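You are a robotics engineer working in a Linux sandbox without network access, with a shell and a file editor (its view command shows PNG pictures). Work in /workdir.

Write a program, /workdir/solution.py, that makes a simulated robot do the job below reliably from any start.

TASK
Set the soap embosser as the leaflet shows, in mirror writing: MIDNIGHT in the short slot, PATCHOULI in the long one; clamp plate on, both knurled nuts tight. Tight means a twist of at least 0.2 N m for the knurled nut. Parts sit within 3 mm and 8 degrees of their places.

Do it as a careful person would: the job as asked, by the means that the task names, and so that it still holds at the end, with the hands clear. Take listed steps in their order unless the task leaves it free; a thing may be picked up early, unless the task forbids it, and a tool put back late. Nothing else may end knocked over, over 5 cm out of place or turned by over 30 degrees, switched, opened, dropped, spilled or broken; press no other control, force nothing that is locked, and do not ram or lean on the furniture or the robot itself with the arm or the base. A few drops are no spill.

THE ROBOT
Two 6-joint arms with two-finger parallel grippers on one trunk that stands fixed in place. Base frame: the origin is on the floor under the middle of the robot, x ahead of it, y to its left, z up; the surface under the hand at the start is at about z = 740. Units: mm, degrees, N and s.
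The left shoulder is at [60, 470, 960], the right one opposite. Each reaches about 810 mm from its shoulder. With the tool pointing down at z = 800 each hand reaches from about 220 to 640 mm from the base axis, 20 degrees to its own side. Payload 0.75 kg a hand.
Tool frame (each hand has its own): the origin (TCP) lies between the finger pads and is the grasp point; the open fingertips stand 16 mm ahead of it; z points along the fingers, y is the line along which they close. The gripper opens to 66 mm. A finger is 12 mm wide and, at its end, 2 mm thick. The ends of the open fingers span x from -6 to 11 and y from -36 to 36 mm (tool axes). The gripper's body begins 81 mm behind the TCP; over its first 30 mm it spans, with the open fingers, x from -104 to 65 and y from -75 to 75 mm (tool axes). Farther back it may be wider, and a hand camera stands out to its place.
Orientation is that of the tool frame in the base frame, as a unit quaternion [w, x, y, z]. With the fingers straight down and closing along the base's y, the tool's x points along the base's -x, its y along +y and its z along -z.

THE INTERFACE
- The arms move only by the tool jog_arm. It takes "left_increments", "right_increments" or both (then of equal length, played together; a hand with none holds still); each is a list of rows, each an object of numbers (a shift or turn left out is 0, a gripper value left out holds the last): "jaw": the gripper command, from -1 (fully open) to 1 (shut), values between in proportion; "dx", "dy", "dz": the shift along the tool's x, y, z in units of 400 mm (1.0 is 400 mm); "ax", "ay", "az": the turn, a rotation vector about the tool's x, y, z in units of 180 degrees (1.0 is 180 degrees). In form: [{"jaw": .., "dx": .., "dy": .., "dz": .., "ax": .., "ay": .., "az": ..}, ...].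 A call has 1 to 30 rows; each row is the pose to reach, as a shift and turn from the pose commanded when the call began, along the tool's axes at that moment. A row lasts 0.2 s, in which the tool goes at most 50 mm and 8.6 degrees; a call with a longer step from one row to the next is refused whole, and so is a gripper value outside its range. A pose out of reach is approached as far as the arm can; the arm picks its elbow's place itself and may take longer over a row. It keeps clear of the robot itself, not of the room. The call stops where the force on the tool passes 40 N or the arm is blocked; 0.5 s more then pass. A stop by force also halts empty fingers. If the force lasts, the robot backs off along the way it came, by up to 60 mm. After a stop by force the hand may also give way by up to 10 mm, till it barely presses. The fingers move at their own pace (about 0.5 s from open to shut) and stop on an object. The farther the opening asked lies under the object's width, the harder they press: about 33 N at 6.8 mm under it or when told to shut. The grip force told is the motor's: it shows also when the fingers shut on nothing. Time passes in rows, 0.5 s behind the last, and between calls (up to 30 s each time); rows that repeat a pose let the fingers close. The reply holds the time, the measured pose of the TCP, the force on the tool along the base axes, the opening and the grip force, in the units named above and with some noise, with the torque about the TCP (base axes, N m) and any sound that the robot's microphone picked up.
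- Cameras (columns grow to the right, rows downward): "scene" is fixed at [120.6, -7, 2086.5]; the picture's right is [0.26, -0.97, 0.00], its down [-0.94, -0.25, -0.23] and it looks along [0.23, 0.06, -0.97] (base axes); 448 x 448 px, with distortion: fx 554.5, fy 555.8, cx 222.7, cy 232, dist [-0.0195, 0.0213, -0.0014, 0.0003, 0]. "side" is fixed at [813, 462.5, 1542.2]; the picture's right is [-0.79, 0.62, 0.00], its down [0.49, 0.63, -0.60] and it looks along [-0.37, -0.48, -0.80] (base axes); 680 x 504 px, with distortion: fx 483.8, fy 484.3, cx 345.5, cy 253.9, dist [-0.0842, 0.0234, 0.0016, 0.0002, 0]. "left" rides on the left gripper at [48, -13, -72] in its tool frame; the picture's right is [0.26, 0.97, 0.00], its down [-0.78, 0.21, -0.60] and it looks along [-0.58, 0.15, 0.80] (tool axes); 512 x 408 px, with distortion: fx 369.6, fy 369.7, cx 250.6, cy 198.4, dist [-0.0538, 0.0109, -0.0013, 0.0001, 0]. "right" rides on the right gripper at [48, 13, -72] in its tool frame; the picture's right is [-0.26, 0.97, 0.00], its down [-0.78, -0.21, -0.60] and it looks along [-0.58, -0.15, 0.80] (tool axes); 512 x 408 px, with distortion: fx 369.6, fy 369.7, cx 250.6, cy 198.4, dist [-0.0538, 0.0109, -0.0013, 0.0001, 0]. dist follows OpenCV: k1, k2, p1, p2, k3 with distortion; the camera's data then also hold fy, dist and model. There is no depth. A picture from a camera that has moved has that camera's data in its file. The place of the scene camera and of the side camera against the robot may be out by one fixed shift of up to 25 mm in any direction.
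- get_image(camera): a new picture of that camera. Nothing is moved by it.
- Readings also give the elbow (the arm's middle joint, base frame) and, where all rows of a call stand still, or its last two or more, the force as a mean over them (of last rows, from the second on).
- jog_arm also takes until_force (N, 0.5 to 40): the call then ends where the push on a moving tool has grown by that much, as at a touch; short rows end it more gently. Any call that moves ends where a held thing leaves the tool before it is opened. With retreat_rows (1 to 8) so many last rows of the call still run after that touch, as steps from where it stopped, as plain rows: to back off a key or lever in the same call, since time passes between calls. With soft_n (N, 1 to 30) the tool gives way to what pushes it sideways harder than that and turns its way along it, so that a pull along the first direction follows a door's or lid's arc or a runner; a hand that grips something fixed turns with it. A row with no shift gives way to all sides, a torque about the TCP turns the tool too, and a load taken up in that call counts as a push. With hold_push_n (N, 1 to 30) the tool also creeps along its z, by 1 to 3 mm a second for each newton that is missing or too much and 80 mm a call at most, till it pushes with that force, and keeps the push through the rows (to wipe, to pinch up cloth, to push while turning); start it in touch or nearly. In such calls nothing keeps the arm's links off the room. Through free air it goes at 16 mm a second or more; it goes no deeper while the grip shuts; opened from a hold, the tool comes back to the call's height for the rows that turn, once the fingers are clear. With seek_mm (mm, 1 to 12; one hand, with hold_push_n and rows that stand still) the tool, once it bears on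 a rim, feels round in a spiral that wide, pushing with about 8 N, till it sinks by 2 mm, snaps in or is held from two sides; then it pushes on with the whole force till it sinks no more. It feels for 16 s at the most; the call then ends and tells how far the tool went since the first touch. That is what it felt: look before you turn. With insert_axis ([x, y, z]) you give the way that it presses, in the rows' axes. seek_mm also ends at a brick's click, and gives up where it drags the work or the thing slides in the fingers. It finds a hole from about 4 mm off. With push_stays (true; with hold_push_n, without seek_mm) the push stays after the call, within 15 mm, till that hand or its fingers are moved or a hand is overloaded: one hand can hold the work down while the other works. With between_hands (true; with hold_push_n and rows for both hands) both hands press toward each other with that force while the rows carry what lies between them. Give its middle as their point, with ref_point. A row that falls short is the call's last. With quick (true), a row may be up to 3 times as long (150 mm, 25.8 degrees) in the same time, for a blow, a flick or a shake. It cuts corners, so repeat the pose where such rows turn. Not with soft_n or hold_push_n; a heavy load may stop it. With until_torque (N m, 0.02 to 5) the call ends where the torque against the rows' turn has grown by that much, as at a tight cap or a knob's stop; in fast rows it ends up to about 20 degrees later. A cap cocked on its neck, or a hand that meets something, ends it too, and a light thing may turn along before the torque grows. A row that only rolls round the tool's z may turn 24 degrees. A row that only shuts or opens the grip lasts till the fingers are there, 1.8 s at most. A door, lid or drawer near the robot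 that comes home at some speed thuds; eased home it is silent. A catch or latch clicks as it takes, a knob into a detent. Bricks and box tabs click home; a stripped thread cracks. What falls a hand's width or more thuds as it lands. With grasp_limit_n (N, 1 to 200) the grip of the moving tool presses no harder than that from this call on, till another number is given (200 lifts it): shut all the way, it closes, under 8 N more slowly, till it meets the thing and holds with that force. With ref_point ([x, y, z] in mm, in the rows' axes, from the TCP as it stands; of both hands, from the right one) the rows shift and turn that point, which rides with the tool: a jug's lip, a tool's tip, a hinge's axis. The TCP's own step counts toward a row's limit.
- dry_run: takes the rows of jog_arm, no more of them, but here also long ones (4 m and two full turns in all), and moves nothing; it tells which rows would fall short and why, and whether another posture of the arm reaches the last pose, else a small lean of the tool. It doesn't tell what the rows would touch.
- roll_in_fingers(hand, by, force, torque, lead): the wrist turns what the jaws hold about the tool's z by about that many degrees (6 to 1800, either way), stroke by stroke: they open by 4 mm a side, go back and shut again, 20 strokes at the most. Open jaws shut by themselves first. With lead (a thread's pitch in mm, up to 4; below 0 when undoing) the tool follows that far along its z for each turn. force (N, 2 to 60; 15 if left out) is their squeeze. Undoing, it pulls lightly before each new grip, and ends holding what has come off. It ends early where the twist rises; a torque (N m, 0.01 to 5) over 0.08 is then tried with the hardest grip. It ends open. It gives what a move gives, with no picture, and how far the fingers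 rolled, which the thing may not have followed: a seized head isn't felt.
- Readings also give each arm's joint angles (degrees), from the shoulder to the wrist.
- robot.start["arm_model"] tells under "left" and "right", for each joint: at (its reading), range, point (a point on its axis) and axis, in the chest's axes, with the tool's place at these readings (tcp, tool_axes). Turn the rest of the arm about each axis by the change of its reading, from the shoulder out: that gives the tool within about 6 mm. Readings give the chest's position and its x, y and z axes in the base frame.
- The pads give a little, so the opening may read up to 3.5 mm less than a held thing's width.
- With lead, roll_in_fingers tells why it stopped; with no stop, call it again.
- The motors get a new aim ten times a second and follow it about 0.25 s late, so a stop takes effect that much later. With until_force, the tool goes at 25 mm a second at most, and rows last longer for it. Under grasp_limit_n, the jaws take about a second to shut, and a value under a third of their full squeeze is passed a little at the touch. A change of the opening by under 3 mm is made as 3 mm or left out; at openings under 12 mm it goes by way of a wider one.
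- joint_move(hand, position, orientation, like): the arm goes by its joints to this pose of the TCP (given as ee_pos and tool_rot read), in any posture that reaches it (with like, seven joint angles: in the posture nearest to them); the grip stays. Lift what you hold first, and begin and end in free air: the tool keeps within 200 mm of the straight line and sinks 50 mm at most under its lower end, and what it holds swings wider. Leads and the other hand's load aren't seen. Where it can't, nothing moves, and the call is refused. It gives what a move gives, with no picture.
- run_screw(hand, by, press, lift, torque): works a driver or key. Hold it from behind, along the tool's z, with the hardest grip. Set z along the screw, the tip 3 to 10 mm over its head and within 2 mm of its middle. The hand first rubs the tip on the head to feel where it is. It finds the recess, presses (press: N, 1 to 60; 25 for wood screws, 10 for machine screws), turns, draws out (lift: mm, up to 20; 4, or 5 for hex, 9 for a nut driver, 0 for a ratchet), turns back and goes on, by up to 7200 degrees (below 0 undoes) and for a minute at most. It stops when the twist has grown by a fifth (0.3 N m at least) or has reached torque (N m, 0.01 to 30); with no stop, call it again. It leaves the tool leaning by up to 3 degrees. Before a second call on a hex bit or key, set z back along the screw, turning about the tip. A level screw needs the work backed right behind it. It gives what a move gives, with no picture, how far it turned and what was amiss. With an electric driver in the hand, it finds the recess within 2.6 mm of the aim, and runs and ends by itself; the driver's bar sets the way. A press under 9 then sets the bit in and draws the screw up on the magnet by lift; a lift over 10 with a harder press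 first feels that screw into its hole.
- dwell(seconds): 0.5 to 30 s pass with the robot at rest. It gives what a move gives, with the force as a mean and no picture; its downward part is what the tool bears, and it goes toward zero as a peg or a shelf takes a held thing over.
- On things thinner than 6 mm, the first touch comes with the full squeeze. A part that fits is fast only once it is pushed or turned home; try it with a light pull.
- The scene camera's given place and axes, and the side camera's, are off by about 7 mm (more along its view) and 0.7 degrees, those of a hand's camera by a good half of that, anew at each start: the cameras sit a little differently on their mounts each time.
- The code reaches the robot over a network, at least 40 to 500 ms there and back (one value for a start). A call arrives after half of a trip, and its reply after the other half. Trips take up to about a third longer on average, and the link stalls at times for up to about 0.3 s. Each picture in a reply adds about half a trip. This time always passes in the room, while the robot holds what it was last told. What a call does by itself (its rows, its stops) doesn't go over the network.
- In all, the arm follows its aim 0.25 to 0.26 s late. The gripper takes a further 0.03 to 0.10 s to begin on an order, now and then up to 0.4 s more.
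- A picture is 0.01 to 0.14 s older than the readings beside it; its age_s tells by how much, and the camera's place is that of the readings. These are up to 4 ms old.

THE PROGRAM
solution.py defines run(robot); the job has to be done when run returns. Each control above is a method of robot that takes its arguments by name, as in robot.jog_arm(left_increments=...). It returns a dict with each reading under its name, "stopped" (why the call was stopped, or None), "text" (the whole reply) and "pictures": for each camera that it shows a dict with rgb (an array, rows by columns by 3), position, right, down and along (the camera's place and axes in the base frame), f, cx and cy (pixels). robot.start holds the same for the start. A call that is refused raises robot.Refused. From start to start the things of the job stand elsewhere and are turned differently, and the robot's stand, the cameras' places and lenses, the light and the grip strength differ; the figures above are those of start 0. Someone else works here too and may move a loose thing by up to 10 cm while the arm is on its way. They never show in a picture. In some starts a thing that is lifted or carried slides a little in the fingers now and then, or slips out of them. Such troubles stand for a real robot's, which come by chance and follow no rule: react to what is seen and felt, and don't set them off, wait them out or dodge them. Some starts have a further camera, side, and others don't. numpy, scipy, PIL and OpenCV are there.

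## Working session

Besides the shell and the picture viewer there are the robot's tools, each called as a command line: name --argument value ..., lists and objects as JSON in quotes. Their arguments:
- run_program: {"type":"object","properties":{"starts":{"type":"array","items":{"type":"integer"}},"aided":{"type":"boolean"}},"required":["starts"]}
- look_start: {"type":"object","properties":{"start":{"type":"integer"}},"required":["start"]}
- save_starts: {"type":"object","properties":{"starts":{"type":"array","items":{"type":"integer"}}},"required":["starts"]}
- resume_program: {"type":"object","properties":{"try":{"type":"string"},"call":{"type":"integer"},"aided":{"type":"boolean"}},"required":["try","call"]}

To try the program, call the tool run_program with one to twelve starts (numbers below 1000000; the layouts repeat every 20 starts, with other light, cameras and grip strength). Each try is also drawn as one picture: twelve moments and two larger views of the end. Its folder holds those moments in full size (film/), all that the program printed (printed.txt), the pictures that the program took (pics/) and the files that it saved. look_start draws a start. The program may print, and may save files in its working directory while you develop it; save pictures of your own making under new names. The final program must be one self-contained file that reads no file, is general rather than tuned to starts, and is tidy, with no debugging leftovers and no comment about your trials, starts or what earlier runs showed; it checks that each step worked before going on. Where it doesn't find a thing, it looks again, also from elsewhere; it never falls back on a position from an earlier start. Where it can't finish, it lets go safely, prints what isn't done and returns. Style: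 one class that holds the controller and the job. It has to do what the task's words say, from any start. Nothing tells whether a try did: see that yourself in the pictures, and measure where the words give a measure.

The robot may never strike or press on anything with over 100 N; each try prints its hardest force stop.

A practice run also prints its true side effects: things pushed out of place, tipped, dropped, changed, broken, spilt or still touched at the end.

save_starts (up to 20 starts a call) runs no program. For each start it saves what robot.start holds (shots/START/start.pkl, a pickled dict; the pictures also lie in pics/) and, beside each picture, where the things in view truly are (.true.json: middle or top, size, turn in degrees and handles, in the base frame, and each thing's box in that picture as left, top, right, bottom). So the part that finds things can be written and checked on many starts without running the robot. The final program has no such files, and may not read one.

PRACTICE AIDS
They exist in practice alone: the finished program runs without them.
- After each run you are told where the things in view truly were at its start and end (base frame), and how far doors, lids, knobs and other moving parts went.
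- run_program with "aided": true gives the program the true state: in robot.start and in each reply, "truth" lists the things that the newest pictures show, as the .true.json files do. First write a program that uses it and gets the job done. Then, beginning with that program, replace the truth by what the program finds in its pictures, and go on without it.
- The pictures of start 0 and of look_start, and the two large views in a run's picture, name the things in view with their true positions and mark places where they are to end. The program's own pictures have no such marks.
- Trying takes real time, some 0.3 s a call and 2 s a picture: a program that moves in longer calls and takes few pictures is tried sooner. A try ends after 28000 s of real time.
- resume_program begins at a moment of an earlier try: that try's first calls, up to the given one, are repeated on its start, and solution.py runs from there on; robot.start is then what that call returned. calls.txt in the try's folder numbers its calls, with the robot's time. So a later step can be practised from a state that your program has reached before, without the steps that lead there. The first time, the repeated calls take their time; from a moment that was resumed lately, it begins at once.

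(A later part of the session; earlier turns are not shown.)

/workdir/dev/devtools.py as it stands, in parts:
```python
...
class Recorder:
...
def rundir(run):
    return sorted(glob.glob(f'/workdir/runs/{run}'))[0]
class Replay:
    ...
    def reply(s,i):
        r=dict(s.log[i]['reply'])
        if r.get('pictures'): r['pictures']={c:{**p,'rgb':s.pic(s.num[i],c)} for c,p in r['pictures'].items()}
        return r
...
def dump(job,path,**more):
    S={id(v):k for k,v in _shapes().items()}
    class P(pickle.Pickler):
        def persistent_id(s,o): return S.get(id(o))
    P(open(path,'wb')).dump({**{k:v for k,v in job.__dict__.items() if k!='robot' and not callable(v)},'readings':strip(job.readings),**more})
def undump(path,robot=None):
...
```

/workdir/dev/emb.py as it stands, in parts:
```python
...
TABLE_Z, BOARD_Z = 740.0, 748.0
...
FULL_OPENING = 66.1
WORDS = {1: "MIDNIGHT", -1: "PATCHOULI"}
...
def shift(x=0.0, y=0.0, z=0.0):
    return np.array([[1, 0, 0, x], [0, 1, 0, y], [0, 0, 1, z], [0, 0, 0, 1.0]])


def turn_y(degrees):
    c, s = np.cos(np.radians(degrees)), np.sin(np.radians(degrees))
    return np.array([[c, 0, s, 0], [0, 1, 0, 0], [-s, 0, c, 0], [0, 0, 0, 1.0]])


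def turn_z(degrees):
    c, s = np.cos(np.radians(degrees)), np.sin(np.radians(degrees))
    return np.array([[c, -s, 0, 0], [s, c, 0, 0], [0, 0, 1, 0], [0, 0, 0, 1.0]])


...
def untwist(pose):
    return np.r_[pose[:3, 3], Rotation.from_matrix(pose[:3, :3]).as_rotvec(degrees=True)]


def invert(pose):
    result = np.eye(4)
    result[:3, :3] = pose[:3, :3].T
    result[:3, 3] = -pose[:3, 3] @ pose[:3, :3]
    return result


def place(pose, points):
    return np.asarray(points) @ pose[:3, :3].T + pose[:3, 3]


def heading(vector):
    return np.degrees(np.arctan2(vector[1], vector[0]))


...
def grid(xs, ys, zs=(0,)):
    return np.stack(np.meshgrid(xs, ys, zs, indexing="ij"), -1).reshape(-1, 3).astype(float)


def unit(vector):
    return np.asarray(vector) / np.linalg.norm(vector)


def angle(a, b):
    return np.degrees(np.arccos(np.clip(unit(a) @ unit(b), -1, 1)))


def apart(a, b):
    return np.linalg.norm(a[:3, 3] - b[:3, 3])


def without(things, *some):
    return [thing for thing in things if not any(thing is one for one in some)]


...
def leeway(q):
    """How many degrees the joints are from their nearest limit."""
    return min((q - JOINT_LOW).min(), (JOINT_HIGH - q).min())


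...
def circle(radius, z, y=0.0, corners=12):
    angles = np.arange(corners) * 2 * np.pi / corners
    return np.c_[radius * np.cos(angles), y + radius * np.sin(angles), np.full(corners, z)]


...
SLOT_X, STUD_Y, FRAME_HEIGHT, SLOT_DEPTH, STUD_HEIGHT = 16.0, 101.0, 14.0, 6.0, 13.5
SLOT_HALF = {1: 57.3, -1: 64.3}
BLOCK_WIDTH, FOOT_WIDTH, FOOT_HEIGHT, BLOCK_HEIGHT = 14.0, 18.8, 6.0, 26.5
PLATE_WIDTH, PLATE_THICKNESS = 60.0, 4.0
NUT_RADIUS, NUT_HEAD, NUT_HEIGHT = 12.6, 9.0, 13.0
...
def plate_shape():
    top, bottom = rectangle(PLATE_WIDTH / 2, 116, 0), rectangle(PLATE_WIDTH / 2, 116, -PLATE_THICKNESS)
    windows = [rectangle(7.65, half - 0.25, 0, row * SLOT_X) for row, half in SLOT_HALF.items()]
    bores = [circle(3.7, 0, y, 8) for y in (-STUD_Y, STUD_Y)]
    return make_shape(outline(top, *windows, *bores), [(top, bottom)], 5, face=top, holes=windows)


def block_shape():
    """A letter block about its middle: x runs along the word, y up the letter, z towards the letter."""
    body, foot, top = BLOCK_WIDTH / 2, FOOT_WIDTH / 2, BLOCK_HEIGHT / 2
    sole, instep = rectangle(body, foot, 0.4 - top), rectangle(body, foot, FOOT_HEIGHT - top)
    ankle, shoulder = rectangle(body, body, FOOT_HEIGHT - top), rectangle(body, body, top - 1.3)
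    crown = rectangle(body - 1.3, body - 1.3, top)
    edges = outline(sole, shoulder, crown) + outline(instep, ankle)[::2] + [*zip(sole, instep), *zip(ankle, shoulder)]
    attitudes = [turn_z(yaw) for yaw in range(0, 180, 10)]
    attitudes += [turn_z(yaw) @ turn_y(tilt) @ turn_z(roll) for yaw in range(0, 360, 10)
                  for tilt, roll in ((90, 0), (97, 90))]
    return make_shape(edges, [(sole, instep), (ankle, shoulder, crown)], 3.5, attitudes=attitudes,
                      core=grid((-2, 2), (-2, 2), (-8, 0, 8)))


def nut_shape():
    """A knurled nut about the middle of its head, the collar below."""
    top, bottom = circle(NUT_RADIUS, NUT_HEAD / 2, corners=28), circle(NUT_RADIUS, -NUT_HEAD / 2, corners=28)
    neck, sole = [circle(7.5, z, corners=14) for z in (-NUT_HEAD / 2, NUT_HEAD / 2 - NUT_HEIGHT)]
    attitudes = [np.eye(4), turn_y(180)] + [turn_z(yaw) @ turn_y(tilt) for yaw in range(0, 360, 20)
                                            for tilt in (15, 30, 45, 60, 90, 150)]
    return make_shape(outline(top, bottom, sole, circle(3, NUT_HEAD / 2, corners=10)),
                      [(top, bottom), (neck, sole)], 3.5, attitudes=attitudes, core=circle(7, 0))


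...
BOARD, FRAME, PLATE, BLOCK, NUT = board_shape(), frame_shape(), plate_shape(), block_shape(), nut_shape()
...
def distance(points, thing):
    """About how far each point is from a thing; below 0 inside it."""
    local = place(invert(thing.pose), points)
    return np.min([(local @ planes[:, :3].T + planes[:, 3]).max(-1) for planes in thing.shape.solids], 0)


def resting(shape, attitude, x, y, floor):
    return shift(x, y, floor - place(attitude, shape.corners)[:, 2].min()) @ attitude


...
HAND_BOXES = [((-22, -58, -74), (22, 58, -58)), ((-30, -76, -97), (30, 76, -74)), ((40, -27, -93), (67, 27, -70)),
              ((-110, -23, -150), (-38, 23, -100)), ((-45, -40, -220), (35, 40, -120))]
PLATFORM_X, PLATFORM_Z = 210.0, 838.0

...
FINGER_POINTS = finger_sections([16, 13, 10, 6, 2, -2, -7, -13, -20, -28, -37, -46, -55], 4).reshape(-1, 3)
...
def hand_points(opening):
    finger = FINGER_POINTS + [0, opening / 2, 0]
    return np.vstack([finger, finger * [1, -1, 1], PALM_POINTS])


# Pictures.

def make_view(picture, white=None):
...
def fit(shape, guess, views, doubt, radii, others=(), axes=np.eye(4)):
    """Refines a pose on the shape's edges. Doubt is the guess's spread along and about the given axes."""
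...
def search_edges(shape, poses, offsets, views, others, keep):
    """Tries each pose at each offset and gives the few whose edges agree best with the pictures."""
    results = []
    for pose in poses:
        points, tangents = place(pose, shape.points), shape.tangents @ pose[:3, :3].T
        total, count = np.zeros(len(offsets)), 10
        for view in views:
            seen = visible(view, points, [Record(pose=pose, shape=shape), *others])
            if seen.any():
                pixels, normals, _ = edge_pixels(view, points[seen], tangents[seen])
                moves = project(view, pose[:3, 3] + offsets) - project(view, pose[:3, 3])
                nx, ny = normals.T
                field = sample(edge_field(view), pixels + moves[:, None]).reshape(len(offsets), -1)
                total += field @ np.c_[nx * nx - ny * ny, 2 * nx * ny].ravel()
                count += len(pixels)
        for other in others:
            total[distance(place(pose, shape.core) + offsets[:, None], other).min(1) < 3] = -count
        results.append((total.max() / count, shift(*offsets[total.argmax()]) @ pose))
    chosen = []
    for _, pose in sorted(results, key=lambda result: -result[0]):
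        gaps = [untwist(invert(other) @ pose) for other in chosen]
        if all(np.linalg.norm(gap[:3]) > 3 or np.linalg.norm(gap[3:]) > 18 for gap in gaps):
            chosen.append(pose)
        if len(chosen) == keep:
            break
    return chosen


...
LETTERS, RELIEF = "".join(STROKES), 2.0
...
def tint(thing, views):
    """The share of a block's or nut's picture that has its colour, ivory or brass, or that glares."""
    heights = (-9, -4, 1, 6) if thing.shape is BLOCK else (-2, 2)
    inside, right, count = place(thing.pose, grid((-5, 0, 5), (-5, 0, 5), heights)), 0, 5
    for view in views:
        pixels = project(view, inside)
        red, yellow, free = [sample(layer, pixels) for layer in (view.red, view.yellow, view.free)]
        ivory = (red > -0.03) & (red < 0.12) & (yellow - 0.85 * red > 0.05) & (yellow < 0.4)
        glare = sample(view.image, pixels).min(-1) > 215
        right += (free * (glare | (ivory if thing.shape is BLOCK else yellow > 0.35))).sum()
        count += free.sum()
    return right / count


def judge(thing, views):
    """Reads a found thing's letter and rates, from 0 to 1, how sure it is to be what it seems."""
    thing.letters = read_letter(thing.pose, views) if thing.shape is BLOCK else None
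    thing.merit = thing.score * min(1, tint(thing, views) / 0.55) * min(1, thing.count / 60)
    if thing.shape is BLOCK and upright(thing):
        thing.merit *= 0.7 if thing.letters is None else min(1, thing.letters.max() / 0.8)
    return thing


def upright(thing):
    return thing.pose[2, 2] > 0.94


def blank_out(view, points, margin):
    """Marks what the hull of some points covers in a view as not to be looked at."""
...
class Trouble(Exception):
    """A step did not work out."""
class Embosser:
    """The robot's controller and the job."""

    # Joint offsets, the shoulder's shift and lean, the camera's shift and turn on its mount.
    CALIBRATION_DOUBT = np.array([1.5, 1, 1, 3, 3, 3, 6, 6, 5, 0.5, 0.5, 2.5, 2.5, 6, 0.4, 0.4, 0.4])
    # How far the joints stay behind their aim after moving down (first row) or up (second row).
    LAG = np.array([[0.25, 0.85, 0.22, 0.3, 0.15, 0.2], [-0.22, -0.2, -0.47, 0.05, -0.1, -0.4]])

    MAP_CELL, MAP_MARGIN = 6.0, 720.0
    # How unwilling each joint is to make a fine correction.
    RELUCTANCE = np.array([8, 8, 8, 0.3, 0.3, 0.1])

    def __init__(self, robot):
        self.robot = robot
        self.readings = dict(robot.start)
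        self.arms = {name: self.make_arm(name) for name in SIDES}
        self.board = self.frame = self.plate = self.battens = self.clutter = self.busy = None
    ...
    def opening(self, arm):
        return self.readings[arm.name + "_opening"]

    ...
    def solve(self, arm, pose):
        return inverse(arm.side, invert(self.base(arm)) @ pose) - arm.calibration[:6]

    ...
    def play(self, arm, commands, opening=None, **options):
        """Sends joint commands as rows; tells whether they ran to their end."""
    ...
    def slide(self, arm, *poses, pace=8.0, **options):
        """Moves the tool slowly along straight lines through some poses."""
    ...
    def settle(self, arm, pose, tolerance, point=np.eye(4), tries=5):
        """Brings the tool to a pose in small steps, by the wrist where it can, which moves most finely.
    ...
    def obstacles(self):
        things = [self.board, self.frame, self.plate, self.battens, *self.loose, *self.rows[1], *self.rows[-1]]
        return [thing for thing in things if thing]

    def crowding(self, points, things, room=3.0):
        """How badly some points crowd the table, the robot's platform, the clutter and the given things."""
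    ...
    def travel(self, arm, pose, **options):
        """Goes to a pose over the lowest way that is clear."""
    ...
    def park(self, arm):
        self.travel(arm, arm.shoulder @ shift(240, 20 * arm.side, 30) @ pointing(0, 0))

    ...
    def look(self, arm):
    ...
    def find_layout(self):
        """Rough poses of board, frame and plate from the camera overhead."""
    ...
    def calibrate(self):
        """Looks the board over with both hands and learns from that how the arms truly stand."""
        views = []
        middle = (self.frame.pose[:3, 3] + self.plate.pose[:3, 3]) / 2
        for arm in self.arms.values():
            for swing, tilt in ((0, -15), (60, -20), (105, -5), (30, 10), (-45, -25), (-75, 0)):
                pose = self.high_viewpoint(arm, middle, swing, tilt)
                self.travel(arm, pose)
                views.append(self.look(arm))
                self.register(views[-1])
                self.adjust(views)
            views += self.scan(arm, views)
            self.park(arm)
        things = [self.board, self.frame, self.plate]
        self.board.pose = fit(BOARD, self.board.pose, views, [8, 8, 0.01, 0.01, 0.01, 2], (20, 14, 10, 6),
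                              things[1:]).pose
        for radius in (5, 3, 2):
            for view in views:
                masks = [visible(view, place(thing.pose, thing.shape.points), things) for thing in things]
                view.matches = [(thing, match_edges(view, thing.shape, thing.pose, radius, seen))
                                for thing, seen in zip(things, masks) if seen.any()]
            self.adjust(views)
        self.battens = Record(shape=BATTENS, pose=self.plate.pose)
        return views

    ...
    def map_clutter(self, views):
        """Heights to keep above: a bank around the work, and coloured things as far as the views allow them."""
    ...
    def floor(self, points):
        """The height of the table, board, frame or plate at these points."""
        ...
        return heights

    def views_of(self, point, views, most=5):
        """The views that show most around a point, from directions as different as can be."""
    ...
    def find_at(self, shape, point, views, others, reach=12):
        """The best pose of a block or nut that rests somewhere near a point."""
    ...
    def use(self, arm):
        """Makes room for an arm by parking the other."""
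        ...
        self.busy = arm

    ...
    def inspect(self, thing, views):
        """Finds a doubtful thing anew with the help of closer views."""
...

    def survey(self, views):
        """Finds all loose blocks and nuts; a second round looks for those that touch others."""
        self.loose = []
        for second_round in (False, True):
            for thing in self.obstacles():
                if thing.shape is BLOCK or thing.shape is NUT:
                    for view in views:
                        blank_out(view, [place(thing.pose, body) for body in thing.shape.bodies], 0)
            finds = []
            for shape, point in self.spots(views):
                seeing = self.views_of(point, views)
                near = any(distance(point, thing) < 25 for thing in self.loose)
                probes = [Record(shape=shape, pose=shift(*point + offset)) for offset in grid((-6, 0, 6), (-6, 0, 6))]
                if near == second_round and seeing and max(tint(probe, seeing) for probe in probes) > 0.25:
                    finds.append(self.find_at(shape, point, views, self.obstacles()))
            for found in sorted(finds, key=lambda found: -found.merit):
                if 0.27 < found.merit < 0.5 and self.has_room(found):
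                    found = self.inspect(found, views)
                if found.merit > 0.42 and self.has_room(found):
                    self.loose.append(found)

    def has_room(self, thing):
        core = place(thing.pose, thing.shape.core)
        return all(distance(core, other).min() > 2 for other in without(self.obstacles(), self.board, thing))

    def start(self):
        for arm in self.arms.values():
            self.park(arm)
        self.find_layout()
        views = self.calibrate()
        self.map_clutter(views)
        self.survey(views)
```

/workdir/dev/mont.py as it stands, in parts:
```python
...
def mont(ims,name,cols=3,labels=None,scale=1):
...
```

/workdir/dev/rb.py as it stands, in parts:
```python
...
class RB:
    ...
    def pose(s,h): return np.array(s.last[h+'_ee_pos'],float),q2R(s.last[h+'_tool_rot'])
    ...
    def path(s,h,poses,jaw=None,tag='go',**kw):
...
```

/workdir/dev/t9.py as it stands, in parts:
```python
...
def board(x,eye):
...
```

```bash
cd /workdir; export OMP_NUM_THREADS=1; cat > dev/ed.py <<'E'
P='/workdir/dev/emb.py'
s=open(P).read()
def sub(a,b,new):
    global s
    assert s.count(a)==1,(a,s.count(a))
    i=s.index(a); k=s.index(b,i) if b else len(s)
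    s=s[:i]+new+s[k:]
def rep(a,b):
    global s
    assert s.count(a)==1,(a,s.count(a)); s=s.replace(a,b)
def save(): compile(s,P,'exec'); open(P,'w').write(s)
E
cat > e.py <<'E'
import sys; sys.path.insert(0,'dev')
from ed import *
rep("((-110, -23, -150), (-38, 23, -100)), ","((-102, -23, -125), (-85, 23, -105)), ((-112, -23, -150), (-38, 23, -122)),\n              ")
rep("ivory = (red > -0.03) & (red < 0.12) & (yellow - 0.85 * red > 0.05) & (yellow < 0.4)","ivory = (red > -0.04) & (red < 0.125) & (yellow > 0.06) & (yellow < 0.4)")
sub("    thing.merit = thing.score * min(1, tint","    return thing\n",'''    likeness = tint(thing, views) / 0.6
    if thing.shape is BLOCK and upright(thing):
        likeness = 0.7 * min(1, likeness) if thing.letters is None else (thing.letters.max() - 0.25) / 0.6
    thing.merit = thing.score * min(1, likeness) * min(1, thing.count / 60)
''')
sub("    def survey(self","    def has_room",'''    def survey(self, views):
        """Finds all loose blocks and nuts; a second round looks for those that touch others."""
        self.loose = []
        for thing in self.rows[1] + self.rows[-1]:
            self.explain(thing, views)
        for second_round in (False, True):
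            finds = []
            for shape, point in self.spots(views):
                seeing = self.views_of(point, views)
                near = any(distance(point, thing) < 25 for thing in self.loose)
                probes = [Record(shape=shape, pose=shift(*point + offset)) for offset in grid((-6, 0, 6), (-6, 0, 6))]
                if near == second_round and seeing and max(tint(probe, seeing) for probe in probes) > 0.3:
                    finds.append(self.find_at(shape, point, views, self.obstacles()))
            for found in sorted(finds, key=lambda found: -found.merit):
                if found.merit < 0.27 or not self.has_room(found):
                    continue
                if any(apart(found.pose, thing.pose) < 45 for thing in self.loose):
                    found = self.find_at(found.shape, found.pose[:3, 3], views, self.obstacles(), 6)
                if 0.27 < found.merit < 0.5 or len(self.views_of(found.pose[:3, 3], views)) < 2:
                    found = self.inspect(found, views)
                if found.merit > 0.42 and self.has_room(found):
                    self.loose.append(found)
                    self.explain(found, views)

    @staticmethod
    def explain(thing, views):
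        for view in views:
            blank_out(view, [place(thing.pose, body) for body in thing.shape.bodies], 0)

''')
rep("core=grid((-2, 2), (-2, 2), (-8, 0, 8)))","core=grid((-2, 2), (-2, 2), (-8, 0, 8)), width=BLOCK_WIDTH, hold=(0, 0, 1.5))")
rep("3.5, attitudes=attitudes, core=circle(7, 0))","3.5, attitudes=attitudes, core=circle(7, 0),\n                      width=2 * NUT_RADIUS, hold=(0, 0, 0))")
rep("5, face=top, holes=windows)","5, face=top, holes=windows,\n                      width=PLATE_WIDTH, hold=(0, 0, -4.5))")
rep('''# Pictures.
''','''def grip_on(shape, pose, closing, tilt):
    """Where a thing lies in the tool when it is taken with the fingers closing along one of its own directions."""
    across = pose[:3, :3] @ closing
    down = unit(across[2] * across - [0, 0, 1])
    tool = shift(*place(pose, shape.hold) + 2 * down)
    tool[:3, :3] = np.c_[np.cross(across, down), across, down]
    tool = tool @ turn_y(-tilt) @ shift(*-TIP)
    if shape is not PLATE:
        lowest = place(tool, hand_points(shape.width + 8)[:2 * len(FINGER_POINTS)])[:, 2].min()
        tool = shift(*-down * max(0, place(pose, shape.corners)[:, 2].min() + 2.5 - lowest)) @ tool
    return invert(tool) @ pose


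def backed_off(tool, way):
    """A tool pose drawn back, half upward and half along the fingers."""
    return shift(*way * unit([0, 0, 1] - tool[:3, 2])) @ tool


# Pictures.
''')
rep("PLATFORM_X, PLATFORM_Z =","TIP = np.array([3.75, 0, 16])\nPLATFORM_X, PLATFORM_Z =")
sub("    def start(self):",None,'''    def refind(self, thing, view, reach=6):
        """A thing as one near view shows it, about where it is believed to be."""
        others = [other for other in without(self.obstacles(), thing, self.board) if apart(other.pose, thing.pose) < 170]
        middle, steps = shift(*thing.pose[:3, 3]), np.arange(-reach, reach + 0.1, 0.5)
        poses = [middle @ turn_z(yaw) @ invert(middle) @ thing.pose for yaw in (-20, -10, 0, 10, 20)]
        guesses = search_edges(thing.shape, poses, grid(steps, steps), [view], others, 2)
        return max((judge(fit(thing.shape, guess, [view], [1.5, 1.5, 0.6, 1, 1, 5], (4, 3, 2), others), [view])
                    for guess in guesses), key=lambda found: found.score)

    # Planning how to take a thing.

    def effort(self, arm, tool, thing):
        """How awkward it is to take or to leave a thing with the tool at this pose."""
        q = self.solve(arm, tool)
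        if leeway(q) < 4 or tool[2, 2] > -0.6:
            return np.inf
        if min(leeway(self.solve(arm, pose)) for pose in (backed_off(tool, 38), shift(z=45) @ tool)) < 0:
            return np.inf
        others = without(self.obstacles(), thing)
        narrow, wide = hand_points(min(thing.shape.width + 8, FULL_OPENING)), hand_points(FULL_OPENING)
        points = [place(backed_off(tool, way), hand) for way, hand in ((0, narrow), (14, narrow), (38, wide))]
        return self.crowding(np.vstack(points), others) + max(0, 12 - leeway(q)) / 4 + 4 * (1 + tool[2, 2])

    def grasps(self, thing, pose, wanted=lambda arm, grip: 0):
        """The ways to take a thing that lies at a pose, the easiest first."""
        found = []
        for yaw in range(0, 360, 90 if thing.shape is BLOCK else 15 if thing.shape is NUT else 180):
            closing = turn_z(yaw)[:3, 1]
            for tilt in self.TILTS if abs(pose[2, :3] @ closing) < 0.3 else ():
                grip = grip_on(thing.shape, pose, closing, tilt)
                for arm in self.arms.values():
                    cost = wanted(arm, grip)
                    if cost < self.patience:
                        cost += self.effort(arm, pose @ invert(grip), thing)
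                    if cost < self.patience:
                        found.append(Record(cost=cost, arm=arm, grip=grip, closing=closing, tilt=tilt, stop=None))
        return sorted(found, key=lambda grasp: grasp.cost)

    def free_spots(self, thing):
        """Places on the board to set something down for a new grip, with their costs, the best first."""
        local = grid(range(-96, 97, 8), range(-248, 249, 8), [8])
        points = place(self.board.pose, local)
        room = np.min([distance(points, other) for other in without(self.obstacles(), thing, self.board)], 0)
        costs = (45 - room.clip(0, 45)) / 12 + np.hypot(points[:, 0] - 340, points[:, 1] - 40) / 70
        spots = []
        for i in np.argsort(costs):
            if room[i] > 21 and all(np.linalg.norm(points[i] - point) > 36 for _, point in spots):
                spots.append((costs[i], points[i]))
        return spots[:14]

    def plan(self, thing, wanted):
        """The first move of the shortest way that ends with a wanted grip on a thing."""
        spots, known = self.free_spots(thing), {}

        def search(pose, stops):
            key = (pose.round(2).tobytes(), stops)
            if key not in known:
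                known[key] = with_stop(pose, stops) if stops else next(iter(self.grasps(thing, pose, wanted)), None)
            return known[key]

        def with_stop(pose, stops):
            attitude = np.eye(4)
            if stops > 1 and pose[2, 2] < 0.7:
                attitude[:3, :3] = (turn_z(-heading(pose[:3, 2])) @ pose)[:3, :3]
            grasps = [grasp for grasp in self.grasps(thing, pose) if (attitude @ invert(grasp.grip))[2, 2] < -0.6]
            best = None
            for penalty, (x, y, _) in spots if grasps else ():
                if best and best.cost < penalty + grasps[0].cost + 5:
                    break
                for yaw in range(0, 360, 20):
                    stop = resting(thing.shape, turn_z(yaw) @ attitude, x, y, BOARD_Z)
                    able = [grasp for grasp in grasps if leeway(self.solve(grasp.arm, stop @ invert(grasp.grip))) > 4]
                    rest = able and search(stop, stops - 1)
                    for grasp in able[:4] if rest else ():
                        cost = penalty + rest.cost + grasp.cost
                        if best is None or cost < best.cost:
                            effort = self.effort(grasp.arm, stop @ invert(grasp.grip), thing)
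                            if effort < self.patience and (best is None or cost + effort < best.cost):
                                best = Record(**{**vars(grasp), "cost": cost + effort, "stop": stop})
            return best

        for self.patience in (8, 20, 60):
            known.clear()
            for stops in range(3):
                if search(thing.pose, stops):
                    return search(thing.pose, stops)
        raise Trouble("no way to take it was found")

    # Taking and leaving things.

    def set_jaws(self, arm, opening, **options):
        self.play(arm, [arm.command] * 2, opening, **options)

    def pick(self, thing, grasp):
        arm = grasp.arm
        self.use(arm)
        self.travel(arm, backed_off(thing.pose @ invert(grasp.grip), 38), opening=FULL_OPENING)
        found = self.refind(thing, self.look(arm))
        self.note("look", found.score, found.merit, untwist(invert(thing.pose) @ found.pose))
        if found.score < 0.4:
            raise Trouble("it is not where it was seen")
        thing.pose = found.pose
        grip = grip_on(thing.shape, thing.pose, grasp.closing, grasp.tilt)
        tool, tip = thing.pose @ invert(grip), shift(*TIP)
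        self.slide(arm, backed_off(tool, 20), opening=thing.shape.width + 8)
        self.settle(arm, backed_off(tool, 20), [1.5, 1, 2, 2, 2, 2], tip, 2)
        self.slide(arm, tool)
        self.settle(arm, tool, [1.2, 1, 1.2, 2, 2, 2], tip, 2)
        self.note("at", untwist(invert(tool) @ self.tool(arm)))
        self.set_jaws(arm, 0)
        arm.held, arm.grip = thing, invert(self.tool(arm)) @ thing.pose
        arm.grip = shift(arm.grip[0, 3] - grip[0, 3], 0, arm.grip[2, 3] - grip[2, 3]) @ grip
        self.slide(arm, shift(z=45) @ tool, pace=15)
        self.check_grip(arm)

    def check_grip(self, arm):
        """Looks how the held thing lies in the fingers; gives the view."""
        thing, view = arm.held, self.look(arm)
        if abs(self.opening(arm) - thing.shape.width + 1.5) > 3.5:
            raise Trouble("it is not in the fingers as it should be")
        tool, steps = self.tool(arm, view.joints), np.arange(-6, 6.1, 0.4)
        poses = [tool @ shift(*TIP) @ turn_y(tilt) @ shift(*-TIP) @ arm.grip for tilt in range(-24, 25, 4)]
        guesses = search_edges(thing.shape, poses, grid(steps, [0], steps) @ tool[:3, :3].T, [view], [], 3)
        found = max((fit(thing.shape, guess, [view], [1.5, 0.5, 1.5, 1, 4, 1], (5, 3, 2, 2), axes=tool)
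                     for guess in guesses), key=lambda found: found.score)
        self.note("grip", self.opening(arm), found.score, untwist(invert(tool) @ found.pose @ invert(arm.grip)))
        if found.score > 0.3:
            arm.grip = invert(tool) @ found.pose
        thing.pose = tool @ arm.grip
        return view

    def release(self, arm):
        """Lets go where the hand is, draws back and looks."""
        thing, tool = arm.held, self.tool(arm)
        thing.pose, arm.held = tool @ arm.grip, None
        self.set_jaws(arm, thing.shape.width + 7)
        self.slide(arm, backed_off(tool, 38))
        self.set_jaws(arm, FULL_OPENING)
        return self.look(arm)

    def put_down(self, arm, pose):
        thing = arm.held
        self.travel(arm, shift(z=35) @ pose @ invert(arm.grip))
        self.check_grip(arm)
        tool = pose @ invert(arm.grip)
        self.slide(arm, shift(z=4) @ tool)
        self.settle(arm, shift(z=4) @ tool, [2, 2, 1, 2, 2, 4], arm.grip, 2)
        self.slide(arm, shift(z=-0.5) @ tool, pace=4, free=False)
        view = self.release(arm)
        thing.pose = shift(*thing.pose[:2, 3] - pose[:2, 3]) @ pose
        found = self.refind(thing, view)
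        self.note("left", found.score, found.merit, untwist(invert(thing.pose) @ found.pose))
        if found.score < 0.4:
            raise Trouble("it did not stay where it was put")
        thing.pose = found.pose
        thing.letters = found.letters

    # Setting the letters.

    def in_slot(self, row, y, height=0.0):
        """The pose of a block in a slot, or so far above its floor."""
        return self.frame.pose @ shift(row * SLOT_X, y, BLOCK_HEIGHT / 2 - SLOT_DEPTH + height) @ turn_z(-90)

    def along_slot(self, thing):
        return place(invert(self.frame.pose), thing.pose[:3, 3])[1]

    def slot_places(self, arm, row, grip):
        """Where along its slot the next block comes down and where it ends, as far in as the arm reaches."""
        end, count = SLOT_HALF[row] - 1, len(self.rows[row])
        last = self.along_slot(self.rows[row][-1]) if count else -end - BLOCK_WIDTH / 2
        final = BLOCK_WIDTH * (count + 0.5) - end
        while final < end and leeway(self.solve(arm, self.in_slot(row, final, 30) @ invert(grip))) < 5:
            final += 1
        return max(final, last + BLOCK_WIDTH + 3.5), final

    def setting_cost(self, row, thing, flips):
        """What it costs to set a block from a grip: by the left hand, which leans over the slot's free end."""
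        known = {}

        def wanted(arm, grip):
            costs = [np.inf]
            for flip in flips if arm.side > 0 else ():
                turned = grip @ turn_z(flip)
                lean = np.degrees(np.arcsin(np.clip(turned[2, 0], -1, 1)))
                if turned[1, 1] > 0.9 and turned[2, 2] < 0 and 8 < lean < 36:
                    key = turned.round(1).tobytes()
                    if key not in known:
                        start, final = self.slot_places(arm, row, turned)
                        behind = final - BLOCK_WIDTH * (len(self.rows[row]) + 0.5) + SLOT_HALF[row] - 1
                        effort = self.effort(arm, self.in_slot(row, start, 3) @ invert(turned), thing)
                        known[key] = min(effort, 4) + abs(lean - 25) / 10 + behind / 12
                    costs.append(known[key])
            return min(costs)

        return wanted

    def sight_frame(self, view):
        """Takes the frame's pose from a near view, which makes up for what the arm's calibration lacks here."""
        others = without(self.obstacles(), self.frame, self.board)
        others = [other for other in others if apart(other.pose, self.frame.pose) < 170]
        found = fit(FRAME, self.frame.pose, [view], [2, 1, 0.5, 0.2, 0.2, 1], (8, 5, 3, 2), others)
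        self.note("frame", found.score, found.count, untwist(invert(self.frame.pose) @ found.pose))
        return found.pose @ invert(self.frame.pose) if found.score > 0.45 else np.eye(4)

    def insert(self, arm, row):
        thing = arm.held
        if arm.grip[1, 1] < 0:
            arm.grip = arm.grip @ turn_z(180)
        start, final = self.slot_places(arm, row, arm.grip)
        self.travel(arm, self.in_slot(row, start, 34) @ invert(arm.grip))
        correction = self.sight_frame(self.check_grip(arm))
        down = min(start, SLOT_HALF[row] - 2 - BLOCK_WIDTH / 2)
        sole = arm.grip @ shift(z=-BLOCK_HEIGHT / 2)

        def tool(y, height):
            return correction @ self.in_slot(row, y, height) @ invert(arm.grip)

        def where():
            return untwist(invert(correction @ self.in_slot(row, 0)) @ self.tool(arm) @ arm.grip)

        self.settle(arm, tool(start, 34), [1, 1, 3, 2, 2, 1.5], sole, 2)
        self.slide(arm, tool(start, 9))
        self.settle(arm, tool(start, 9), [1, 0.4, 1.2, 1.5, 1.5, 1], sole)
        self.note("over", start, final, where())
        if down < start - 1:
            self.slide(arm, tool(down, 9), pace=3, free=False)
        self.slide(arm, tool(down, 0), pace=3, free=False)
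        self.note("down", where())
        if where()[2] > 3:
            raise Trouble("it did not go into its slot")
        self.slide(arm, tool(final - 1, 0.5), pace=3, free=False)
        self.note("pushed", where())
        self.loose = without(self.loose, thing)
        self.rows[row].append(thing)
        for behind, block in enumerate(self.rows[row][::-1]):
            block.pose = self.in_slot(row, final - behind * BLOCK_WIDTH)
        self.release(arm)
        thing.pose = self.in_slot(row, final)

    def set_letter(self, row, letter):
        """Brings a block with this letter into its slot, standing it up or turning it on the way if need be."""
        for _ in range(12):
            blocks = [thing for thing in self.loose if thing.shape is BLOCK]
            read = [thing for thing in blocks if thing.letters is not None and thing.letters.max() > 0.75]
            right = [thing for thing in read if LETTERS[thing.letters.max(1).argmax()] == letter]
            thing = max(right, key=upright) if right else without(blocks, *read)[0]
            flips = (0, 180) if letter in "HINO" or not right else (180 * thing.letters[LETTERS.index(letter)].argmax(),)
            grasp = self.plan(thing, self.setting_cost(row, thing, flips))
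            self.note("plan", letter, bool(right), upright(thing), grasp.arm.name, grasp.tilt, grasp.cost, grasp.stop is not None)
            self.pick(thing, grasp)
            if grasp.stop is None:
                return self.insert(grasp.arm, row)
            self.put_down(grasp.arm, grasp.stop)
        raise Trouble("it took too many moves")

    def note(self, *words):
        pass

    def start(self):
        for arm in self.arms.values():
            self.park(arm)
        self.find_layout()
        views = self.calibrate()
        self.map_clutter(views)
        self.survey(views)
''')
rep("    MAP_CELL, MAP_MARGIN","    TILTS = (0, -12, 12, -20, 20, -28, 28, 34, -40, -45, 45, 50)\n    MAP_CELL, MAP_MARGIN")
rep("        for arm in self.arms.values():\n            for swing, tilt in ((0, -15)","        for arm in self.arms.values():\n            self.use(arm)\n            for swing, tilt in ((0, -15)")
save()
E
python3 e.py; cat > t.py <<'E'
import sys; sys.path.insert(0,'dev')
from dv import *
for run in sys.argv[1:]:
    j=undump(rundir(run)+'/state.pkl'); o=[]; t0=time.time()
    print(run,'nuts',*[(round(angle(t.pose[:3,2],[0,0,1])),round(t.merit,2)) for t in j.loose if t.shape is NUT],end=' ')
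    B=[t for t in j.loose if t.shape is BLOCK]
    for row,word in WORDS.items():
      for L in word:
        B=[t for t in j.loose if t.shape is BLOCK]
        c=[t for t in B if t.letters is not None and LETTERS[t.letters.max(1).argmax()]==L] or [t for t in B if t.letters is None]
        if not c: continue
        t=c[0]; fl=(0,180) if L in 'HINO' or t.letters is None else (180*t.letters[LETTERS.index(L)].argmax(),); w=''
        try:
          for k in range(5):
            g=j.plan(t,j.setting_cost(row,t,fl)); w+=g.arm.name[0].upper() if upright(t) else g.arm.name[0]; w+='' if j.patience==8 else '!%d'%g.cost
            if g.stop is None: break
            t.pose=g.stop
          gr=g.grip if g.grip[1,1]>0 else g.grip@turn_z(180)
          a,b=j.slot_places(g.arm,row,gr)
        except Trouble: w+='FAIL'; b=-49+14*len(j.rows[row])
        j.loose=without(j.loose,t); j.rows[row].append(t)
        for k,bl in enumerate(j.rows[row][::-1]): bl.pose=j.in_slot(row,b-14*k)
        o.append(w)
    print(*o,'%.0f s'%(time.time()-t0),flush=True)
E
timeout 550 python3 t.py 005_start{0,1,2,3,4,7} > o1.txt 2>&1 & timeout 550 python3 t.py 005_start{8,9,13,14,16,19} > o2.txt 2>&1; wait; cat o1.txt o2.txt
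```

```text
005_start0 nuts (1, np.float64(0.75)) (2, np.float64(0.74)) RL RL LL RL L L L RL RL FAIL RL L rrL L RL RL llL 19 s
005_start1 nuts (1, np.float64(0.82)) (1, np.float64(0.69)) RL L L RL rrL L LL RL L LL RL L L L RL rrL 8 s
005_start2 nuts (1, np.float64(0.84)) (19, np.float64(0.8)) lrL L L RL L LL L LL L l!36rL L lrL L RL RL RL L 8 s
005_start3 nuts (1, np.float64(0.74)) (2, np.float64(0.73)) RL L L RL rrL L LL RL RL L RL llL llL L llL RL lrL 22 s
005_start4 nuts (1, np.float64(0.82)) (1, np.float64(0.71)) RL LL L RL RL L L RL lrL rlL RL L llL RL llL RL rlL 76 s
005_start7 nuts (2, np.float64(0.77)) (46, np.float64(0.69)) RL L L llL L LL L RL RL llL RL L RL llL RL RL RL 31 s
005_start8 nuts (1, np.float64(0.75)) (1, np.float64(0.74)) rrL L LL RL L llL RL RL RL rrL rrL L L lrL lrL L!12 llL 56 s
```

```bash
cd /workdir; cat >> dev/devtools.py <<'E'

def attach(j,r,base=0):
    "notes to a file, numbered by call"
    f=open('notes.txt','w')
    def fmt(w):
        if isinstance(w,(float,np.floating)): return '%.2f'%w
        if isinstance(w,np.ndarray): return '['+' '.join('%.1f'%a for a in w.ravel())+']'
        return str(w)
    def note(*w): print(base+len(r.log),*map(fmt,w),file=f,flush=True)
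    def check(name=''):
        note('CHECK',name); dump(j,f'ck_{base+len(r.log)}.pkl',views=None); r.save()
    j.note=note; j.check=check
E
cat > solution.py <<'E'
import sys; sys.path.insert(0,'/workdir/dev')
import emb, devtools, pickle, traceback
from emb import *
def run(robot):
    r=devtools.Recorder(robot); j=Embosser(r); devtools.attach(j,r)
    try:
        j.start()
        for L in WORDS[1][:5]:
            j.check(L); j.set_letter(1,L)
        j.check('end')
    except Exception: traceback.print_exc(file=sys.stdout,limit=-3)
    r.save()
E
```

```text
(no output)
```

run_program --starts '[1,3]'

```text
start 1: the program ran to its end; ended at 317 s after 164 calls; force stops 0; side effects: st d0 is still touched; picture: runs/007_start1/film.png
truly, at the start (base frame, mm): clamp plate middle [392.0, 106.0, 762.0], turned -90.0 degrees; letter m block middle [370.0, -79.0, 762.0], turned 105.0 degrees; letter i block middle [315.0, 70.0, 747.0], turned -85.0 degrees; letter d block middle [448.0, 173.0, 762.0], turned -4.0 degrees; letter n block middle [528.0, -39.0, 762.0], turned 30.0 degrees; letter i block middle [393.0, 305.0, 762.0], turned 145.0 degrees; letter g block middle [432.0, 274.0, 762.0], turned -67.0 degrees; letter h block middle [567.0, -5.0, 762.0], turned -109.0 degrees; letter t block middle [382.0, -45.0, 762.0], turned -180.0 degrees; letter p block middle [558.0, 95.0, 762.0], turned -90.0 degrees; letter a block middle [475.0, 259.0, 762.0], turned 153.0 degrees; letter t block middle [402.0, -194.0, 754.0], turned 20.0 degrees; letter c block middle [346.0, 354.0, 762.0], turned -145.0 degrees; letter h block middle [592.0, 220.0, 754.0], turned -39.0 degrees; letter o block middle [337.0, -11.0, 762.0], turned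 -139.0 degrees; letter u block middle [337.0, -151.0, 762.0], turned -116.0 degrees
truly, at the end (base frame, mm): clamp plate middle [392.0, 106.0, 762.0], turned -90.0 degrees; letter m block middle [519.0, 58.0, 770.0], turned -90.0 degrees; letter i block middle [315.0, 70.0, 747.0], turned -85.0 degrees; letter d block middle [523.0, 113.0, 777.0], turned -90.0 degrees; letter n block middle [528.0, -39.0, 762.0], turned 30.0 degrees; letter i block middle [519.0, 97.0, 770.0], turned 90.0 degrees; letter g block middle [432.0, 274.0, 762.0], turned -67.0 degrees; letter h block middle [567.0, -5.0, 762.0], turned -109.0 degrees; letter t block middle [382.0, -45.0, 762.0], turned 180.0 degrees; letter p block middle [558.0, 95.0, 762.0], turned -90.0 degrees; letter a block middle [475.0, 259.0, 762.0], turned 153.0 degrees; letter t block middle [402.0, -194.0, 754.0], turned 20.0 degrees; letter c block middle [346.0, 354.0, 762.0], turned -146.0 degrees; letter h block middle [592.0, 220.0, 754.0], turned -39.0 degrees; letter o block middle [337.0, -11.0, 762.0], turned -139.0 degrees; letter u block middle [337.0, -151.0, 762.0], turned -116.0 degrees
Traceback (most recent call last):
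  File "solution.py", line 9, in run
    j.check(L); j.set_letter(1,L)
                ~~~~~~~~~~~~^^^^^
  File "/workdir/dev/emb.py", line 1283, in set_letter
    return self.insert(grasp.arm, row)
           ~~~~~~~~~~~^^^^^^^^^^^^^^^^
  File "/workdir/dev/emb.py", line 1261, in insert
    raise Trouble("it did not go into its slot")
emb.Trouble: it did not go into its slot

start 3: the program ran to its end; ended at 287 s after 127 calls; force stops 0; side effects: st m0 is still touched; picture: runs/007_start3/film.png
truly, at the start (base frame, mm): clamp plate middle [392.0, 106.0, 762.0], turned -90.0 degrees; letter m block middle [363.0, -112.0, 762.0], turned -148.0 degrees; letter i block middle [318.0, 41.0, 754.0], turned 67.0 degrees; letter d block middle [537.0, 304.0, 762.0], turned -27.0 degrees; letter n block middle [394.0, -167.0, 762.0], turned -179.0 degrees; letter i block middle [302.0, 368.0, 747.0], turned 81.0 degrees; letter g block middle [363.0, 363.0, 762.0], turned -173.0 degrees; letter h block middle [570.0, 80.0, 762.0], turned -165.0 degrees; letter t block middle [488.0, -151.0, 762.0], turned -122.0 degrees; letter p block middle [508.0, -70.0, 762.0], turned -107.0 degrees; letter a block middle [533.0, 341.0, 762.0], turned 26.0 degrees; letter t block middle [534.0, -108.0, 762.0], turned 3.0 degrees; letter c block middle [605.0, 180.0, 748.0], turned 169.0 degrees; letter h block middle [299.0, 224.0, 747.0], turned 11.0 degrees; letter o block middle [445.0, 76.0, 762.0], turned -167.0 degrees; letter u block middle [606.0, -75.0, 747.0], turned 43.0 degrees
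truly, at the end (base frame, mm): clamp plate middle [392.0, 106.0, 762.0], turned -90.0 degrees; letter m block middle [522.0, 54.0, 777.0], turned -90.0 degrees; letter i block middle [318.0, 41.0, 754.0], turned 67.0 degrees; letter d block middle [537.0, 304.0, 762.0], turned -27.0 degrees; letter n block middle [394.0, -167.0, 762.0], turned -179.0 degrees; letter i block middle [302.0, 368.0, 747.0], turned 81.0 degrees; letter g block middle [363.0, 363.0, 762.0], turned -173.0 degrees; letter h block middle [570.0, 80.0, 762.0], turned -165.0 degrees; letter t block middle [488.0, -151.0, 762.0], turned -122.0 degrees; letter p block middle [508.0, -70.0, 762.0], turned -107.0 degrees; letter a block middle [533.0, 341.0, 762.0], turned 26.0 degrees; letter t block middle [534.0, -108.0, 762.0], turned 3.0 degrees; letter c block middle [605.0, 180.0, 748.0], turned 169.0 degrees; letter h block middle [299.0, 224.0, 747.0], turned 11.0 degrees; letter o block middle [445.0, 76.0, 762.0], turned -167.0 degrees; letter u block middle [606.0, -75.0, 747.0], turned 43.0 degrees
Traceback (most recent call last):
  File "solution.py", line 9, in run
    j.check(L); j.set_letter(1,L)
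                ~~~~~~~~~~~~^^^^^
  File "/workdir/dev/emb.py", line 1283, in set_letter
    return self.insert(grasp.arm, row)
           ~~~~~~~~~~~^^^^^^^^^^^^^^^^
  File "/workdir/dev/emb.py", line 1261, in insert
    raise Trouble("it did not go into its slot")
emb.Trouble: it did not go into its slot
```

```bash
cd /workdir; wc -l dev/emb.py; cat runs/007_start1/notes.txt runs/007_start3/notes.txt; python3 - <<'E'
import sys; sys.path.insert(0,'/workdir/dev')
from dv import *
def pics(run,calls):
    r=Replay(run); idx=[i for i in r.num if i+1 in calls] if not isinstance(calls,int) else list(r.num)[calls:]
    return [np.ascontiguousarray(list(r.reply(i)['pictures'].values())[0]['rgb'][::-1,::-1,::-1]) for i in idx],[i+1 for i in idx]
a,l=pics('007_start1',-6); mont(a,'v/a.png',3,l,.85)
E
```

```text
1296 dev/emb.py
79 CHECK M
79 plan M True True right 12 4.09 True
81 look 0.67 0.67 [-0.1 -0.6 -0.0 -0.4 -0.4 -0.7]
84 at [-0.7 -0.4 1.0 -0.3 -0.3 0.2]
87 grip 12.60 0.57 [-0.3 0.1 3.9 -0.2 1.8 0.1]
89 grip 12.60 0.59 [0.4 -0.0 -1.6 -0.2 -0.8 -0.1]
97 left 0.70 0.70 [-0.3 -0.4 -0.1 0.1 0.0 0.0]
97 plan M True True left 28 1.91 False
100 look 0.76 0.76 [0.4 0.3 0.1 -0.5 -0.4 -0.4]
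104 at [1.6 2.2 1.3 -0.5 0.1 0.2]
107 grip 12.80 0.80 [1.4 -0.2 -1.8 0.0 -1.1 0.1]
109 grip 12.80 0.84 [-2.3 0.0 -0.3 -0.2 6.2 -0.1]
109 frame 0.96 50 [0.4 0.2 0.1 0.0 -0.0 0.0]
117 over -45.80 -49.30 [45.7 0.2 8.1 0.2 -0.1 0.1]
118 down [45.0 1.3 1.8 -0.2 -0.1 -0.1]
119 pushed [47.1 3.0 1.8 0.1 -0.2 0.2]
123 CHECK I
123 plan I True True left 12 2.48 False
125 look 0.69 0.69 [0.0 -0.5 0.1 0.0 0.2 -0.0]
129 at [0.0 -0.8 -0.8 -0.1 -0.1 -0.3]
132 grip 12.80 0.64 [3.1 -0.1 -2.2 -0.2 -11.3 -0.1]
134 grip 12.80 0.70 [0.1 -0.1 -0.1 -0.2 0.1 0.0]
134 frame 0.89 62 [2.0 -0.0 0.4 -0.0 0.0 0.2]
138 over -9.30 -9.30 [9.0 -0.4 8.9 0.1 0.2 -0.1]
139 down [8.1 0.0 2.0 -0.3 0.0 -0.1]
140 pushed [8.1 -0.1 2.0 -0.6 0.2 0.2]
144 CHECK D
144 plan D True True left 20 1.00 False
146 look 0.71 0.69 [-0.4 -0.1 0.1 -0.1 0.3 0.1]
150 at [-3.1 -1.0 0.6 0.6 -0.6 -0.2]
153 grip 12.80 0.69 [-2.8 0.0 1.4 -0.1 11.9 -0.1]
155 grip 12.80 0.74 [0.3 0.1 -0.5 -0.2 -2.7 -0.0]
155 frame 0.90 70 [1.7 -0.0 0.2 -0.0 0.0 0.1]
163 over 8.20 -21.30 [-9.1 1.0 8.8 -0.2 -0.1 0.2]
164 down [-6.9 4.0 6.7 0.8 -0.5 0.2]
86 CHECK M
86 plan M True True right 0 4.18 True
88 look 0.70 0.70 [-0.1 -0.0 0.1 0.2 -0.3 -0.0]
94 at [1.0 -0.1 1.2 0.2 0.5 0.0]
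97 grip 13.00 0.65 [-1.8 0.2 1.3 -0.1 0.9 0.1]
99 grip 13.00 0.69 [-0.7 0.1 0.3 -0.1 1.3 -0.0]
105 left 0.66 0.66 [-1.6 -0.9 0.1 0.4 -0.6 0.6]
105 plan M True True left 28 2.21 False
108 look 0.58 0.58 [-0.3 -0.4 0.0 -0.2 -0.1 -1.3]
114 at [1.4 -1.0 -0.4 0.2 0.7 -0.1]
117 grip 13.00 0.66 [-0.2 0.2 -3.7 -0.1 4.1 0.1]
119 grip 13.00 0.79 [0.2 0.3 -0.3 -0.1 -0.4 -0.1]
119 frame 0.93 60 [-0.2 0.3 0.6 -0.1 0.0 -0.1]
126 over -45.80 -49.30 [45.2 0.3 8.1 -0.5 0.0 0.1]
127 down [48.7 5.3 9.3 1.1 -1.0 -0.2]
```

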